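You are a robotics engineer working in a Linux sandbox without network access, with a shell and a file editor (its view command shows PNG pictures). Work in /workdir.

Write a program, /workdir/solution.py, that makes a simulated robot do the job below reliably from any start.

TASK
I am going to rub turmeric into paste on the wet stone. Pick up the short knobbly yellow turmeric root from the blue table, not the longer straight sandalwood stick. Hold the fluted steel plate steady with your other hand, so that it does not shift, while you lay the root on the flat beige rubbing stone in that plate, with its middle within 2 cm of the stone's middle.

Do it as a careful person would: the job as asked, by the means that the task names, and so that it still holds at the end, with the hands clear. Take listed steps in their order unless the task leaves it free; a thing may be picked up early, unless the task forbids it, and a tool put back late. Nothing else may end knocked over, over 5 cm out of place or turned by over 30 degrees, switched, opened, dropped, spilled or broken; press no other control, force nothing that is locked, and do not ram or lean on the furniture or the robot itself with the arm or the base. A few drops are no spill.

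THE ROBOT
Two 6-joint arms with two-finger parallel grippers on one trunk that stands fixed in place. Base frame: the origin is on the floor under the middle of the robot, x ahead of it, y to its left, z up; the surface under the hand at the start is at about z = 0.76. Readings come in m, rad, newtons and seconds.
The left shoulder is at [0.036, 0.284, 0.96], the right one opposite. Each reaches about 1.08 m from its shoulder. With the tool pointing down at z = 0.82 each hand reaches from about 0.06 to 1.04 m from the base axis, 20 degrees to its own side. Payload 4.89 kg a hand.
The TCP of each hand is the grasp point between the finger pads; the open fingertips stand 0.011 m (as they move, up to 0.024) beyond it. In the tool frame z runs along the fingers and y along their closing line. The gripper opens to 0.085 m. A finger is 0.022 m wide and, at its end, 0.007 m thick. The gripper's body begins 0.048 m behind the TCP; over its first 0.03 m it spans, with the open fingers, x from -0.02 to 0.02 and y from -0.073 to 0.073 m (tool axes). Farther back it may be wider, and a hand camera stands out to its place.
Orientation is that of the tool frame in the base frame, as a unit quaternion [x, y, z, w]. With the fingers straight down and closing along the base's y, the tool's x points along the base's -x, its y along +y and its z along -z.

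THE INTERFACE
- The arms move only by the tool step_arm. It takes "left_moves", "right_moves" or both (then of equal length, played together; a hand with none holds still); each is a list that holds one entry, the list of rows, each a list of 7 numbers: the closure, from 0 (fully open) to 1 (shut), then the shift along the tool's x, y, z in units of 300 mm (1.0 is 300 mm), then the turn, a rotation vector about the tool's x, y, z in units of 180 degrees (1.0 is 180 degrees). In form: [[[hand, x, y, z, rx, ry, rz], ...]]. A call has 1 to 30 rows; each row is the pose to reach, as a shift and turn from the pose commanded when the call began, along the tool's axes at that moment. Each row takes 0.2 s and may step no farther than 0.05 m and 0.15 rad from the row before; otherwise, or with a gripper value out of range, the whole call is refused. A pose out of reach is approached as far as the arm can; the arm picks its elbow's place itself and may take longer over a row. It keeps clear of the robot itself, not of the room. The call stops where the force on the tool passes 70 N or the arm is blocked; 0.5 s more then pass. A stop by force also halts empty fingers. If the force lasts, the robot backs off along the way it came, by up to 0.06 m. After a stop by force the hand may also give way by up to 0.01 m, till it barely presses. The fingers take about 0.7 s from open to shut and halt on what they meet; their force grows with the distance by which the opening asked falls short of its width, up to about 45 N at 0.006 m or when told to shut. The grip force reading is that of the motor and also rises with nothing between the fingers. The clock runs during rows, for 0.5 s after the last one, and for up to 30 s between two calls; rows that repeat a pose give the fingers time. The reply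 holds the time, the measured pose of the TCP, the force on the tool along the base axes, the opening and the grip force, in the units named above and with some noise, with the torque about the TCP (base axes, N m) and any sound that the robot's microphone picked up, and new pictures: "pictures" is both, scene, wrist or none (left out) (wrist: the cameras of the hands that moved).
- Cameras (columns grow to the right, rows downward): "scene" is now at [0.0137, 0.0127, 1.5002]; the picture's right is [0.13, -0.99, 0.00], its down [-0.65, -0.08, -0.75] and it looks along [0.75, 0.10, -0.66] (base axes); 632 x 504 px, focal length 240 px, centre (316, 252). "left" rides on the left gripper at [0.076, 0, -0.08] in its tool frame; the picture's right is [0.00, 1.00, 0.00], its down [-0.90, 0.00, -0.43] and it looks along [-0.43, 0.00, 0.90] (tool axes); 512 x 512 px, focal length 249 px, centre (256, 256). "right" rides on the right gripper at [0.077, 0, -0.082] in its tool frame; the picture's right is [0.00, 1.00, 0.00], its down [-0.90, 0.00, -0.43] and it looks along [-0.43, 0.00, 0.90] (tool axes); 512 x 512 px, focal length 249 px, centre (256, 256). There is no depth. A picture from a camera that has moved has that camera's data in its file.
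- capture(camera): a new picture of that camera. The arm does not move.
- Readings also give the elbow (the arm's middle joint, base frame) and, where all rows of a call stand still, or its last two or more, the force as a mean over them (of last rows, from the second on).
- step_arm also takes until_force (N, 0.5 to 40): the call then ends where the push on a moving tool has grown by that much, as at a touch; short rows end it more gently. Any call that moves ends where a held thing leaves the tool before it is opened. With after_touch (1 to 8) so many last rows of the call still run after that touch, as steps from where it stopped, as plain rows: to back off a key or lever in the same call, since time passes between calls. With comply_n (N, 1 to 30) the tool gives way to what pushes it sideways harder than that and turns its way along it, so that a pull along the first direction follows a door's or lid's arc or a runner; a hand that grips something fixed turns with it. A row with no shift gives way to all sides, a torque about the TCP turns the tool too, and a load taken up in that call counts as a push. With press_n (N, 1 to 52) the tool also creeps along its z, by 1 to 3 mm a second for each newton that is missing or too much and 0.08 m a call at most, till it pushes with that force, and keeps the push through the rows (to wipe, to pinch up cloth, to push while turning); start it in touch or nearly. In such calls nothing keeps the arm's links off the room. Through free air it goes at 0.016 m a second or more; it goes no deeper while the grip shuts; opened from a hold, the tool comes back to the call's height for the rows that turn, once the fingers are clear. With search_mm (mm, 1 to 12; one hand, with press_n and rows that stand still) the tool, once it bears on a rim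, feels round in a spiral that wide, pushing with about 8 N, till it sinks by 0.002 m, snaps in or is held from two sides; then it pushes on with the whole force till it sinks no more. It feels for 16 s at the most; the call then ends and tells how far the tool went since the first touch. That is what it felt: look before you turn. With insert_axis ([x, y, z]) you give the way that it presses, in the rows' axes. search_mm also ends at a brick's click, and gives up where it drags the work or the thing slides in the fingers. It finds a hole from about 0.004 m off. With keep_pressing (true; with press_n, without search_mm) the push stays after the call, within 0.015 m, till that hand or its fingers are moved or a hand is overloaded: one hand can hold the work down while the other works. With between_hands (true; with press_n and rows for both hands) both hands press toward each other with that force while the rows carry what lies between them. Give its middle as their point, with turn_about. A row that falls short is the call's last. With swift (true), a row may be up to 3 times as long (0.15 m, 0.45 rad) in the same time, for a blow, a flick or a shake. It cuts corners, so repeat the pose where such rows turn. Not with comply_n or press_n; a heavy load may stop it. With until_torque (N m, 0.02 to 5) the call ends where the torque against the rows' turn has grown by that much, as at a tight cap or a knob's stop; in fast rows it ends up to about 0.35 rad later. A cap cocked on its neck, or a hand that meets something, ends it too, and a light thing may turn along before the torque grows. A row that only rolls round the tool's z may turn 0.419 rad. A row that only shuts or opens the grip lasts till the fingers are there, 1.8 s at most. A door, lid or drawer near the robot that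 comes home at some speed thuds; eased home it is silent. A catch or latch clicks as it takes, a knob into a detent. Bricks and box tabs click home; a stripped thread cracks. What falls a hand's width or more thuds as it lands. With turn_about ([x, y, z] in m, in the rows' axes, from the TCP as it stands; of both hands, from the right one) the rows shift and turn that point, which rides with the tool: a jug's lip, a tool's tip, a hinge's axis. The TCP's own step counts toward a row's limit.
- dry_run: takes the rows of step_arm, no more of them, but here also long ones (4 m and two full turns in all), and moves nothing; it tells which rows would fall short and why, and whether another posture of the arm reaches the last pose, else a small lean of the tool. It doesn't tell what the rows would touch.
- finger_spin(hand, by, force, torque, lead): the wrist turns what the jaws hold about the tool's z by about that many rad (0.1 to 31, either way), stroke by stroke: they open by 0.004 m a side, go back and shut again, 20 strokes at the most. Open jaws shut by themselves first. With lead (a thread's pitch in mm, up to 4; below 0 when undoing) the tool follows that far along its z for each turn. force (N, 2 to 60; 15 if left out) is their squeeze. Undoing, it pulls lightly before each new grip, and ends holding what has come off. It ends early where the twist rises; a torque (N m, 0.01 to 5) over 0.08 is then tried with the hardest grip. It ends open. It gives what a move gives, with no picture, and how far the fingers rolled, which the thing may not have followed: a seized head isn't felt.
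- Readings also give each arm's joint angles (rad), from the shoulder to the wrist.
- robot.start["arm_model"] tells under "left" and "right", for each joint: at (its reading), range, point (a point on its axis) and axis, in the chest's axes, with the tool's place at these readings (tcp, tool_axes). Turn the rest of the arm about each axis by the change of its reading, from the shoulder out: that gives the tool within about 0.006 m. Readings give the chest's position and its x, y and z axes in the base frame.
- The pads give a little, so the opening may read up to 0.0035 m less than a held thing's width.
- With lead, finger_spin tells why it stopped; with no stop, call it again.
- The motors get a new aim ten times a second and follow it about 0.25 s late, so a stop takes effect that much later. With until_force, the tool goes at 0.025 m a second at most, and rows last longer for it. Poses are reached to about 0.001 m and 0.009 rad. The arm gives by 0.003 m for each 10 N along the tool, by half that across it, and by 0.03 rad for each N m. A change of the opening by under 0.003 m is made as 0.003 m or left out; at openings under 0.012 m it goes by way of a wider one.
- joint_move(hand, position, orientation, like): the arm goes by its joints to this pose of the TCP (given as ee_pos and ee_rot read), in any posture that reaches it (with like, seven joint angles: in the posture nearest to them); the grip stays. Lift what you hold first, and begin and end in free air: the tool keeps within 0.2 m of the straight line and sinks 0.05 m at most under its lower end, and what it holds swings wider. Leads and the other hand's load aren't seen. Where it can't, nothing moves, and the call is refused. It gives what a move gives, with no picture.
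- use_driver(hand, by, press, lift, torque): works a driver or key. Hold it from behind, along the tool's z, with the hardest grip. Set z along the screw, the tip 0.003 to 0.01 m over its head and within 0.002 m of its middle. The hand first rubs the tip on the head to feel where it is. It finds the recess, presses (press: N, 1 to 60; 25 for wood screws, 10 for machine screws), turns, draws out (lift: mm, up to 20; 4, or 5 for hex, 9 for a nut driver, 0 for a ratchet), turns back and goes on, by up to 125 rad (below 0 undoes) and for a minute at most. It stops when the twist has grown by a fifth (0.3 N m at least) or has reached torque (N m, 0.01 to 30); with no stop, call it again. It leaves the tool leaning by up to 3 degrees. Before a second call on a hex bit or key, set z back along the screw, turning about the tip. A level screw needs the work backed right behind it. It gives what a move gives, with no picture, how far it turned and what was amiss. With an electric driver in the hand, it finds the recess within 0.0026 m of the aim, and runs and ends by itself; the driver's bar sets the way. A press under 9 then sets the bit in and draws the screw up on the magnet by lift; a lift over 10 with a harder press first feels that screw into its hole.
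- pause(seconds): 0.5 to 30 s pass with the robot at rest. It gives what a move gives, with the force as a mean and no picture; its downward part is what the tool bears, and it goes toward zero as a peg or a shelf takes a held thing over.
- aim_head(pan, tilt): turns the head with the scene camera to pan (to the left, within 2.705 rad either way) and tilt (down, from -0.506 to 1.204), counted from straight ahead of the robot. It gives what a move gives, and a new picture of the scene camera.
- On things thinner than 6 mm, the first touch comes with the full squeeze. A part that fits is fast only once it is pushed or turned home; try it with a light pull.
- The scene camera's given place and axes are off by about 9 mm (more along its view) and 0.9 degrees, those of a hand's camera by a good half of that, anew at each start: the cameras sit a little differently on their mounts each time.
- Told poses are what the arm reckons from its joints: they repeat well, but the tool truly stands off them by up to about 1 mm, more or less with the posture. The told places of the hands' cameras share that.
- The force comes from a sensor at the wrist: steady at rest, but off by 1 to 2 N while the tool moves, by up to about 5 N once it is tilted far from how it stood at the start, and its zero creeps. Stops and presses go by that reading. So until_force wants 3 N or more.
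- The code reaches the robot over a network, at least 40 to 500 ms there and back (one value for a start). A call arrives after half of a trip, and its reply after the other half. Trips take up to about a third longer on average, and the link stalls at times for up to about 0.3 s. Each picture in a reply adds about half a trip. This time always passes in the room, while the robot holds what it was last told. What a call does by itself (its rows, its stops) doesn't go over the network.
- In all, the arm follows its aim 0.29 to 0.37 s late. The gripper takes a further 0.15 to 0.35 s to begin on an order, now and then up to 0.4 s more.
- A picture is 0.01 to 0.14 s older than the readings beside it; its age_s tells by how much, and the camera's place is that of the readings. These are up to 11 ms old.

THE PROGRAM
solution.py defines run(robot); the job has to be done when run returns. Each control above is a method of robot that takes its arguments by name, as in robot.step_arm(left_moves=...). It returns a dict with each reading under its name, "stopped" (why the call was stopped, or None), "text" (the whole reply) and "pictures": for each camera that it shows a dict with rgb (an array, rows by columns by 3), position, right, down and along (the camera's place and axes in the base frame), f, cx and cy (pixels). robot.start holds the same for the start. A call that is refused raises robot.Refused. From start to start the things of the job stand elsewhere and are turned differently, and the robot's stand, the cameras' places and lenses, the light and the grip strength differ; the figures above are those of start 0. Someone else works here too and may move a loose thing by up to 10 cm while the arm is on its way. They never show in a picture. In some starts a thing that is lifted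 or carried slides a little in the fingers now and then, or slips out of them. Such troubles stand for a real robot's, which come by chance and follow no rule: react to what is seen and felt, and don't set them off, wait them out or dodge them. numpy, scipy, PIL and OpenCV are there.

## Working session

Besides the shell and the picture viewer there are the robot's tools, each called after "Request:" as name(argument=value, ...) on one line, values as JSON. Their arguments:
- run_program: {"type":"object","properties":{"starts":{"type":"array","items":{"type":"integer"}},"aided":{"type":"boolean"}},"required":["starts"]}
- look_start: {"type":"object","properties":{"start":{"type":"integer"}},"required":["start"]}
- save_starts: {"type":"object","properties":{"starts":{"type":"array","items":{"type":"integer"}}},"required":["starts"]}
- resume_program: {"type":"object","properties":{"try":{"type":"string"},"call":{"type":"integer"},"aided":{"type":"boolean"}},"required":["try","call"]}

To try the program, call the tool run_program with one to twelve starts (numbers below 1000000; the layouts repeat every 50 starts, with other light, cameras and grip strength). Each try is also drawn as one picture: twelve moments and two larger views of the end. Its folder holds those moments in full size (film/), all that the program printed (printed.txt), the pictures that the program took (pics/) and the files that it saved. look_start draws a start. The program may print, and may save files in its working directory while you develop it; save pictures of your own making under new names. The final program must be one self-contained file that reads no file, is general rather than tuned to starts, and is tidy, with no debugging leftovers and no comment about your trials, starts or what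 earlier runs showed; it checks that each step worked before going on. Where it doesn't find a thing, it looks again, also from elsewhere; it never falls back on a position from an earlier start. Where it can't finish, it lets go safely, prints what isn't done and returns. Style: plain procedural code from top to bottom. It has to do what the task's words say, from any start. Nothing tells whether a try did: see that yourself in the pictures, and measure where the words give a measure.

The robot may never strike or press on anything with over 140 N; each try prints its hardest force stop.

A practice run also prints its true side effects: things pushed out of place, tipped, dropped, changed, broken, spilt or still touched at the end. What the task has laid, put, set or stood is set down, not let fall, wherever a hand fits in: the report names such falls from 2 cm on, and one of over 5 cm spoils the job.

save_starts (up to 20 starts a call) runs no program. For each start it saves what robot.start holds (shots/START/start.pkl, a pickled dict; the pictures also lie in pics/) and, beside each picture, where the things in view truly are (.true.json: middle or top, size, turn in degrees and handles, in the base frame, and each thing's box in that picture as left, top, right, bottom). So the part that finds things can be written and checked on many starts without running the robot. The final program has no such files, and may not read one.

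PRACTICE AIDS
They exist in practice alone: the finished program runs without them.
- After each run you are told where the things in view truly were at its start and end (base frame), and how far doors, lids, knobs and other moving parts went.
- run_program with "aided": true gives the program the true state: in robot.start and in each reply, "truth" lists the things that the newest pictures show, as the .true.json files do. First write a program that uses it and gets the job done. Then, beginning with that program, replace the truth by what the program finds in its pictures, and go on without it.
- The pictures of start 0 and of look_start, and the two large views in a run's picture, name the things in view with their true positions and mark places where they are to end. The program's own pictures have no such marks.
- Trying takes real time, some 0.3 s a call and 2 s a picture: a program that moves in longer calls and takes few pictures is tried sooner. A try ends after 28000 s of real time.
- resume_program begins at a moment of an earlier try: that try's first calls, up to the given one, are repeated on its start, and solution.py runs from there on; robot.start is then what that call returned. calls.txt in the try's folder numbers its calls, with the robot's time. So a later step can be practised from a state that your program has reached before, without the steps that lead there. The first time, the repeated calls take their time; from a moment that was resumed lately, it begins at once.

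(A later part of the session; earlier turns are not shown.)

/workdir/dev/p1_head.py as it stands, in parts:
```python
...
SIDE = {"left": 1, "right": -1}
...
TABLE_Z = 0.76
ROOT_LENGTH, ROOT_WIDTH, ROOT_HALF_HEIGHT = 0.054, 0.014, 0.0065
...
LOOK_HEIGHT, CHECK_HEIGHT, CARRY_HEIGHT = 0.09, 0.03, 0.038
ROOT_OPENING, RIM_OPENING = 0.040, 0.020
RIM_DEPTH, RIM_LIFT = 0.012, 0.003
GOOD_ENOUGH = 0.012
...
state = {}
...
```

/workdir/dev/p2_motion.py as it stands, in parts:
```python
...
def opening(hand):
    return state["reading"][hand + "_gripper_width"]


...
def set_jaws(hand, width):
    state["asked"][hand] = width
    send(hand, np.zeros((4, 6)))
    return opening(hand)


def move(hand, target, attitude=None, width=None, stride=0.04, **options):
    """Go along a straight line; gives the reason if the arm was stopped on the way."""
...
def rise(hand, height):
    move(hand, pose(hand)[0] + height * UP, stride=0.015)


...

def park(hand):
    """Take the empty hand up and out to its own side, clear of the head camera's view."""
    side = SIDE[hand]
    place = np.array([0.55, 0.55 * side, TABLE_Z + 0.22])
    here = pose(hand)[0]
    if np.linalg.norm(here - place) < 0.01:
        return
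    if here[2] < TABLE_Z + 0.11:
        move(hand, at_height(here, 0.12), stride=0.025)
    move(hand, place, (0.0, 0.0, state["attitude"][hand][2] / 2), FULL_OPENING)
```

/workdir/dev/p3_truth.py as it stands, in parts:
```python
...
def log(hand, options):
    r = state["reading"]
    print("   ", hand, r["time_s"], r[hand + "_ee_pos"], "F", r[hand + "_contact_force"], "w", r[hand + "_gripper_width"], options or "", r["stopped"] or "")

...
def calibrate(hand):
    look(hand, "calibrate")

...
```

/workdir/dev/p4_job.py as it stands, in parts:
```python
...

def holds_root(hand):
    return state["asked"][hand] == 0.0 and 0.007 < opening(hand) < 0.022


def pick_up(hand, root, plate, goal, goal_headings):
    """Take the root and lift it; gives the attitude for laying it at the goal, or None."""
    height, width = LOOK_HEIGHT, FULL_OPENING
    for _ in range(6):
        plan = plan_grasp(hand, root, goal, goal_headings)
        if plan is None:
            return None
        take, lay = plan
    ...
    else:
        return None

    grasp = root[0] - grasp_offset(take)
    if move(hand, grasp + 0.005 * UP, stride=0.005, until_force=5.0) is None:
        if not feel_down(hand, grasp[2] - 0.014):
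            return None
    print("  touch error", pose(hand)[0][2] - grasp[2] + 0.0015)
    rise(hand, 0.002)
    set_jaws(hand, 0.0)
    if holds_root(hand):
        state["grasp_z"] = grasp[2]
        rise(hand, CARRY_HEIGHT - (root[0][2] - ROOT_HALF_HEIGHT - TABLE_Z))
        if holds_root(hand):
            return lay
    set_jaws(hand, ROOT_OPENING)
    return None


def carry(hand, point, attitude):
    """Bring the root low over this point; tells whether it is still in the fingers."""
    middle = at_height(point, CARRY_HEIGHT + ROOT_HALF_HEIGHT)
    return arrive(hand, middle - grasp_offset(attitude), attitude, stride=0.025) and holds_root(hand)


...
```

View /workdir/viz/a.png

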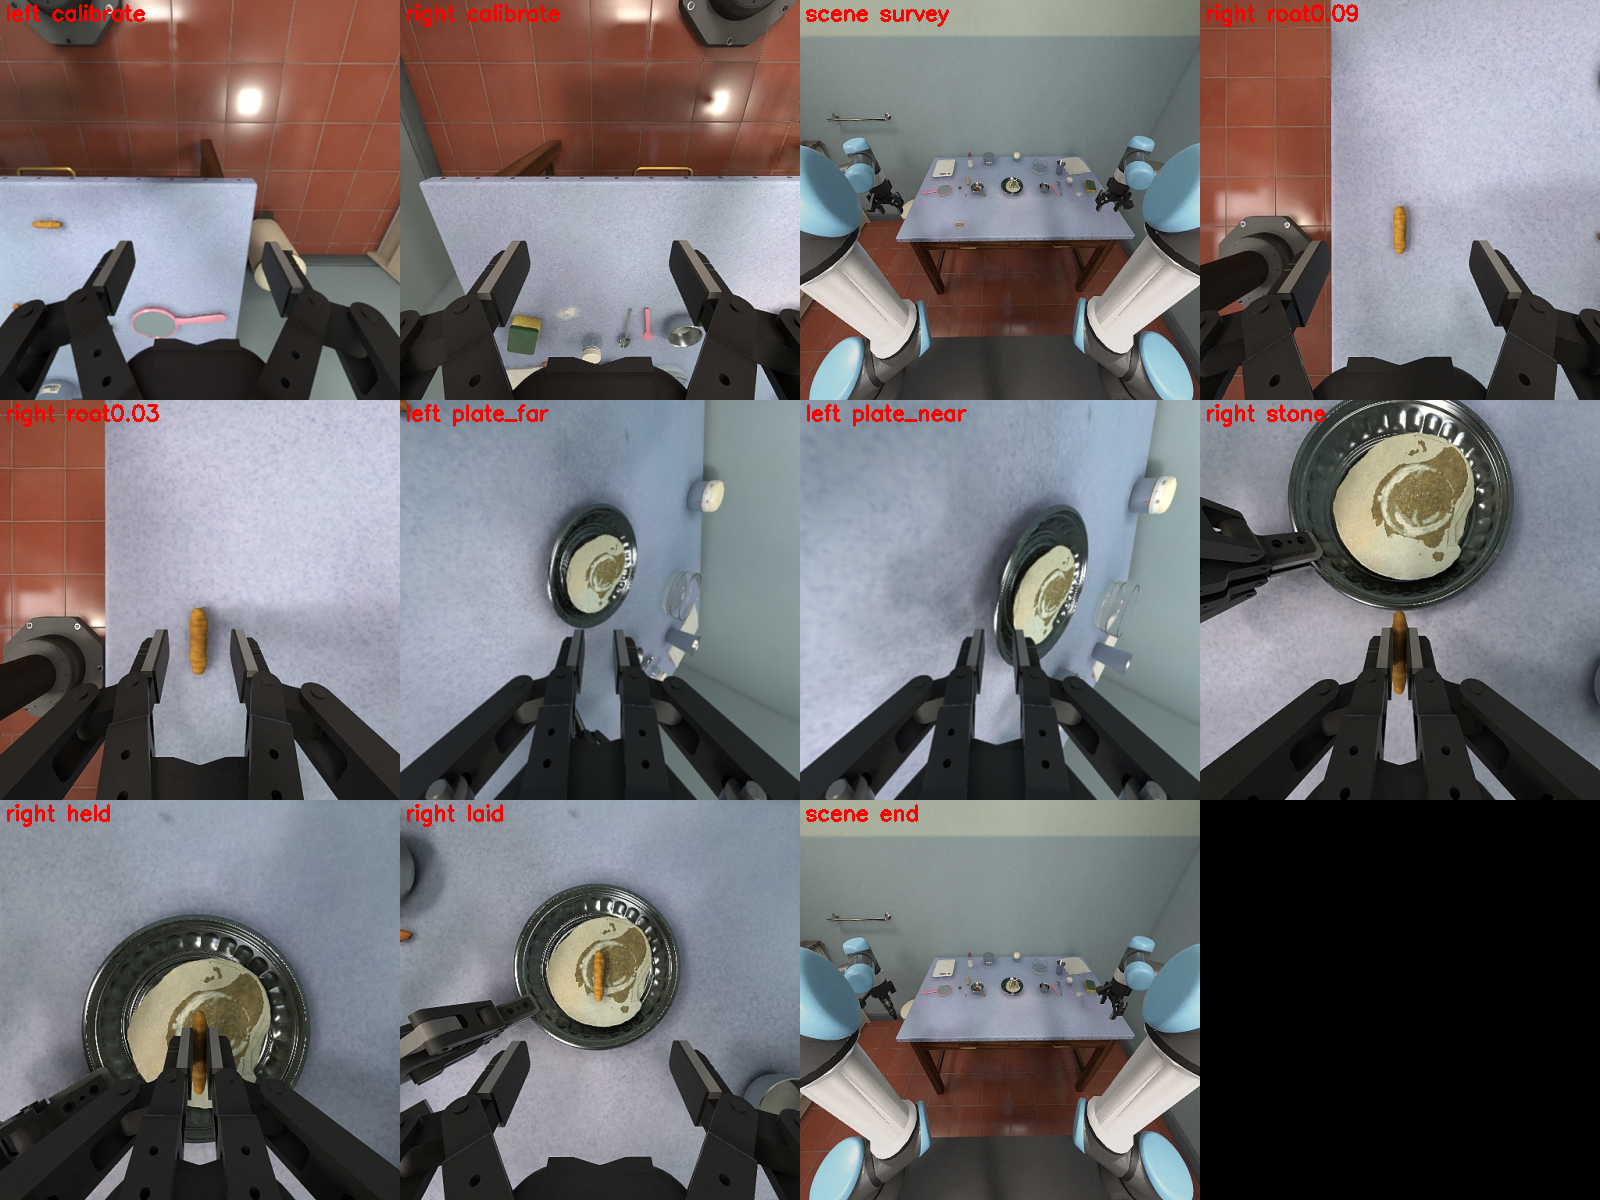

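```bash
cd /workdir; cp solution.py dev/v1.py; cat > solution.py <<'E'
def run(robot):
    print(robot.start['right_gripper_width'], robot.start['right_finger_force'])
E
```

```text
(no output)
```

Request:
resume_program(try="runs/005_start0", call=16, aided=true)

```text
start 0: the program ran to its end; ended at 32 s after 0 calls; force stops 0; side effects: turmeric broken; turmeric is still touched; picture: runs/006_start0/film.png
truly, at the start (base frame, m): turmeric root middle [0.662, 0.267, 0.767], turned -90.0 degrees; fluted steel plate middle [0.975, -0.101, 0.771], turned -90.0 degrees; rubbing stone top [0.968, -0.109, 0.775], turned -90.0 degrees; almond middle [0.895, 0.114, 0.764], turned -50.0 degrees; almond middle [0.9, 0.261, 0.764], turned 30.0 degrees
truly, at the end (base frame, m): turmeric root middle [0.661, 0.267, 0.804], turned -91.0 degrees; fluted steel plate middle [0.975, -0.101, 0.771], turned -90.0 degrees; left table drawer middle [0.777, 0.215, 0.645], slid to 0.0 (shut 0.0, open 0.3); almond middle [0.9, 0.261, 0.764], turned 30.0 degrees; almond middle [0.895, 0.114, 0.764], turned -50.0 degrees; almond middle [0.93, 0.178, 0.768], turned 105.0 degrees; almond middle [0.948, 0.191, 0.768], turned 80.0 degrees; wide steel bowl middle [0.945, 0.175, 0.776], turned -90.0 degrees; almond middle [0.945, 0.161, 0.768], turned -70.0 degrees; nutmeg middle [0.97, 0.32, 0.769], turned -70.0 degrees; almond middle [0.965, 0.174, 0.768], turned -85.0 degrees; hand mirror middle [0.94, 0.5, 0.766], turned -82.0 degrees; sandalwood stick middle [1.04, 0.265, 0.768], turned 10.0 degrees
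truly, parts that move: right table drawer slides from 0 (shut) to 300 (open) mm: 0 at the start, 0 to 0 on the way, 0 at the end; left table drawer slides from 0 (shut) to 300 (open) mm: 0 at the start, 0 to 0 on the way, 0 at the end
0.0104 44.7
```

```bash
cd /workdir; cat > dev/griptest.py <<'E'
def run(robot):
    def go(w,n=4,dz=0.0):
        r=robot.step_arm(right_moves=[[[1-w/0.085,dz*(i+1)/n*0.42/0.3,0,-dz*(i+1)/n*0.906/0.3,0,0,0] for i in range(n)]])
        print(w,r['time_s'],r['right_gripper_width'],r['right_finger_force'],r['right_ee_pos'],r['right_contact_force'],r['stopped'])
    for w in WIDTHS: go(w)
    go(w,4,0.03)
    go(w,10)
    print([t for t in robot.capture(camera='right')['truth'] if 'turm' in t['name']])
E
(echo "WIDTHS=[0.018,0.015,0.012]"; cat dev/griptest.py) > solution.py
```

```text
(no output)
```

Request:
resume_program(try="runs/005_start0", call=14, aided=true)

```text
start 0: the program ran to its end; ended at 39 s after 6 calls; force stops 0; side effects: turmeric is still touched; picture: runs/007_start0/film.png
truly, at the start (base frame, m): turmeric root middle [0.662, 0.267, 0.767], turned -90.0 degrees; fluted steel plate middle [0.975, -0.101, 0.771], turned -90.0 degrees; rubbing stone top [0.968, -0.109, 0.775], turned -90.0 degrees; almond middle [0.895, 0.114, 0.764], turned -50.0 degrees; almond middle [0.9, 0.261, 0.764], turned 30.0 degrees
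truly, at the end (base frame, m): turmeric root middle [0.661, 0.267, 0.796], turned -90.0 degrees; fluted steel plate middle [0.975, -0.101, 0.771], turned -90.0 degrees; left table drawer middle [0.777, 0.215, 0.645], slid to 0.0 (shut 0.0, open 0.3); almond middle [0.9, 0.261, 0.764], turned 30.0 degrees; almond middle [0.895, 0.114, 0.764], turned -50.0 degrees; almond middle [0.93, 0.178, 0.768], turned 105.0 degrees; almond middle [0.948, 0.191, 0.768], turned 80.0 degrees; wide steel bowl middle [0.945, 0.175, 0.776], turned -90.0 degrees; almond middle [0.945, 0.161, 0.768], turned -70.0 degrees; nutmeg middle [0.97, 0.32, 0.769], turned -70.0 degrees; almond middle [0.965, 0.174, 0.768], turned -85.0 degrees; hand mirror middle [0.94, 0.5, 0.766], turned -82.0 degrees; sandalwood stick middle [1.04, 0.265, 0.768], turned 10.0 degrees
truly, parts that move: right table drawer slides from 0 (shut) to 300 (open) mm: 0 at the start, 0 to 0 on the way, 0 at the end; left table drawer slides from 0 (shut) to 300 (open) mm: 0 at the start, 0 to 0 on the way, 0 at the end
0.018 29.9 0.0185 0.0 [0.6616, 0.2648, 0.7872] [1.2, 0.1, 1.0] None
0.015 31.7 0.0151 0.1 [0.6616, 0.2648, 0.7871] [0.9, -0.1, 0.7] None
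0.012 33.5 0.0137 9.2 [0.6616, 0.2648, 0.7871] [1.1, 0.0, 0.9] None
0.012 35.3 0.0137 9.2 [0.6618, 0.2647, 0.817] [1.1, 0.2, 0.7] None
0.012 38.3 0.0137 9.2 [0.6617, 0.2647, 0.8169] [1.1, 0.1, 0.6] None
[{'name': 'turmeric root', 'centre': [0.661, 0.267, 0.796], 'size': [0.054, 0.015, 0.013], 'yaw': -90.0, 'tilt': 0, 'foot_top_z': [0.79, 0.803]}]
```

```bash
cd /workdir; (echo "WIDTHS=[0.017,0.0135,0.010]"; cat dev/griptest.py) > solution.py
```

```text
(no output)
```

Request:
resume_program(try="runs/005_start0", call=14, aided=true)

```text
start 0: the program ran to its end; ended at 40 s after 6 calls; force stops 0; side effects: turmeric is still touched; picture: runs/008_start0/film.png
truly, at the start (base frame, m): turmeric root middle [0.662, 0.267, 0.767], turned -90.0 degrees; fluted steel plate middle [0.975, -0.101, 0.771], turned -90.0 degrees; rubbing stone top [0.968, -0.109, 0.775], turned -90.0 degrees; almond middle [0.895, 0.114, 0.764], turned -50.0 degrees; almond middle [0.9, 0.261, 0.764], turned 30.0 degrees
truly, at the end (base frame, m): turmeric root middle [0.661, 0.267, 0.796], turned -90.0 degrees; fluted steel plate middle [0.975, -0.101, 0.771], turned -90.0 degrees; left table drawer middle [0.777, 0.215, 0.645], slid to 0.0 (shut 0.0, open 0.3); almond middle [0.895, 0.114, 0.764], turned -50.0 degrees; hand mirror middle [0.94, 0.5, 0.766], turned -82.0 degrees
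truly, parts that move: left table drawer slides from 0 (shut) to 300 (open) mm: 0 at the start, 0 to 0 on the way, 0 at the end
0.017 29.9 0.0171 0.0 [0.6616, 0.2648, 0.7872] [1.2, 0.1, 1.0] None
0.0135 31.7 0.014 2.9 [0.6616, 0.2648, 0.7871] [0.8, -0.1, 0.7] None
0.01 33.9 0.0137 20.0 [0.6616, 0.2648, 0.7871] [1.1, 0.0, 0.9] None
0.01 35.7 0.0137 20.0 [0.6617, 0.2647, 0.8172] [0.9, 0.1, 0.3] None
0.01 38.7 0.0137 20.0 [0.6617, 0.2647, 0.817] [1.1, 0.1, 0.2] None
[{'name': 'turmeric root', 'centre': [0.661, 0.267, 0.796], 'size': [0.054, 0.015, 0.013], 'yaw': -90.0, 'tilt': 0, 'foot_top_z': [0.79, 0.803]}]
```

```bash
cd /workdir; (echo "WIDTHS=[0.018,0.0085]"; cat dev/griptest.py) > solution.py
```

```text
(no output)
```

Request:
resume_program(try="runs/005_start0", call=14, aided=true)

```text
start 0: the program ran to its end; ended at 38 s after 5 calls; force stops 0; side effects: turmeric is still touched; picture: runs/009_start0/film.png
truly, at the start (base frame, m): turmeric root middle [0.662, 0.267, 0.767], turned -90.0 degrees; fluted steel plate middle [0.975, -0.101, 0.771], turned -90.0 degrees; rubbing stone top [0.968, -0.109, 0.775], turned -90.0 degrees; almond middle [0.895, 0.114, 0.764], turned -50.0 degrees; almond middle [0.9, 0.261, 0.764], turned 30.0 degrees
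truly, at the end (base frame, m): turmeric root middle [0.662, 0.267, 0.796], turned -90.0 degrees; fluted steel plate middle [0.975, -0.101, 0.771], turned -90.0 degrees; left table drawer middle [0.777, 0.215, 0.645], slid to 0.0 (shut 0.0, open 0.3); almond middle [0.895, 0.114, 0.764], turned -50.0 degrees; hand mirror middle [0.94, 0.5, 0.766], turned -82.0 degrees
truly, parts that move: left table drawer slides from 0 (shut) to 300 (open) mm: 0 at the start, 0 to 0 on the way, 0 at the end
0.018 29.9 0.0185 0.0 [0.6616, 0.2648, 0.7872] [1.2, 0.1, 1.0] None
0.0085 32.1 0.0129 26.4 [0.6616, 0.2648, 0.7871] [1.3, 0.3, 1.0] None
0.0085 33.9 0.0129 25.7 [0.6616, 0.265, 0.8171] [0.8, 0.4, 0.3] None
0.0085 36.9 0.0129 26.2 [0.6616, 0.265, 0.817] [0.7, 0.3, 0.1] None
[{'name': 'turmeric root', 'centre': [0.662, 0.267, 0.796], 'size': [0.054, 0.015, 0.013], 'yaw': -90.0, 'tilt': 0, 'foot_top_z': [0.79, 0.803]}]
```

```bash
cd /workdir; python3 - <<'E'
import re
p=open('dev/p4_job.py').read()
p=p.replace('''def holds_root(hand):
    return state["asked"][hand] == 0.0 and 0.007 < opening(hand) < 0.022
''','''def holds_root(hand):
    squeeze = state["reading"][hand + "_finger_force"]
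    return squeeze > ROOT_SQUEEZE and opening(hand) > max(0.007, state["asked"][hand] + 0.0005)


def grip_root(hand):
    """Close in small steps, as a hard grip would crush the root; tells whether it is held."""
    while not holds_root(hand) and state["asked"][hand] > 0.008:
        set_jaws(hand, min(0.0175, state["asked"][hand] - 0.0031))
    return holds_root(hand)
''')
p=p.replace('''    rise(hand, 0.002)
    set_jaws(hand, 0.0)
    if holds_root(hand):
        state["grasp_z"] = grasp[2]
        rise(hand, CARRY_HEIGHT - (root[0][2] - ROOT_HALF_HEIGHT - TABLE_Z))
        if holds_root(hand):''','''    rise(hand, 0.003)
    if grip_root(hand):
        rise(hand, CARRY_HEIGHT - (root[0][2] - ROOT_HALF_HEIGHT - TABLE_Z))
        if grip_root(hand):''')
p=p.replace("stride=0.025) and holds_root(hand)","stride=0.025) and grip_root(hand)")
p=p.replace('''        park(hand)
        calibrate(hand)''','''        move(hand, np.array([0.60, 0.3 * SIDE[hand], TABLE_Z + 0.14]))
        calibrate(hand)''')
open('dev/p4_job.py','w').write(p)
p=open('dev/p1_head.py').read()
p=p.replace("RIM_DEPTH,","ROOT_SQUEEZE = 5.0\nRIM_DEPTH,")
open('dev/p1_head.py','w').write(p)
p=open('dev/p3_truth.py').read()
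p=p.replace('''r[hand + "_gripper_width"], options''','''r[hand + "_gripper_width"], r[hand + "_finger_force"], options''').replace('''r["stopped"] or "")''','''(r["stopped"] or "")[:90])''')
open('dev/p3_truth.py','w').write(p)
E
cat dev/p1_head.py dev/p2_motion.py dev/p3_truth.py dev/p4_job.py > solution.py
```

```text
(no output)
```

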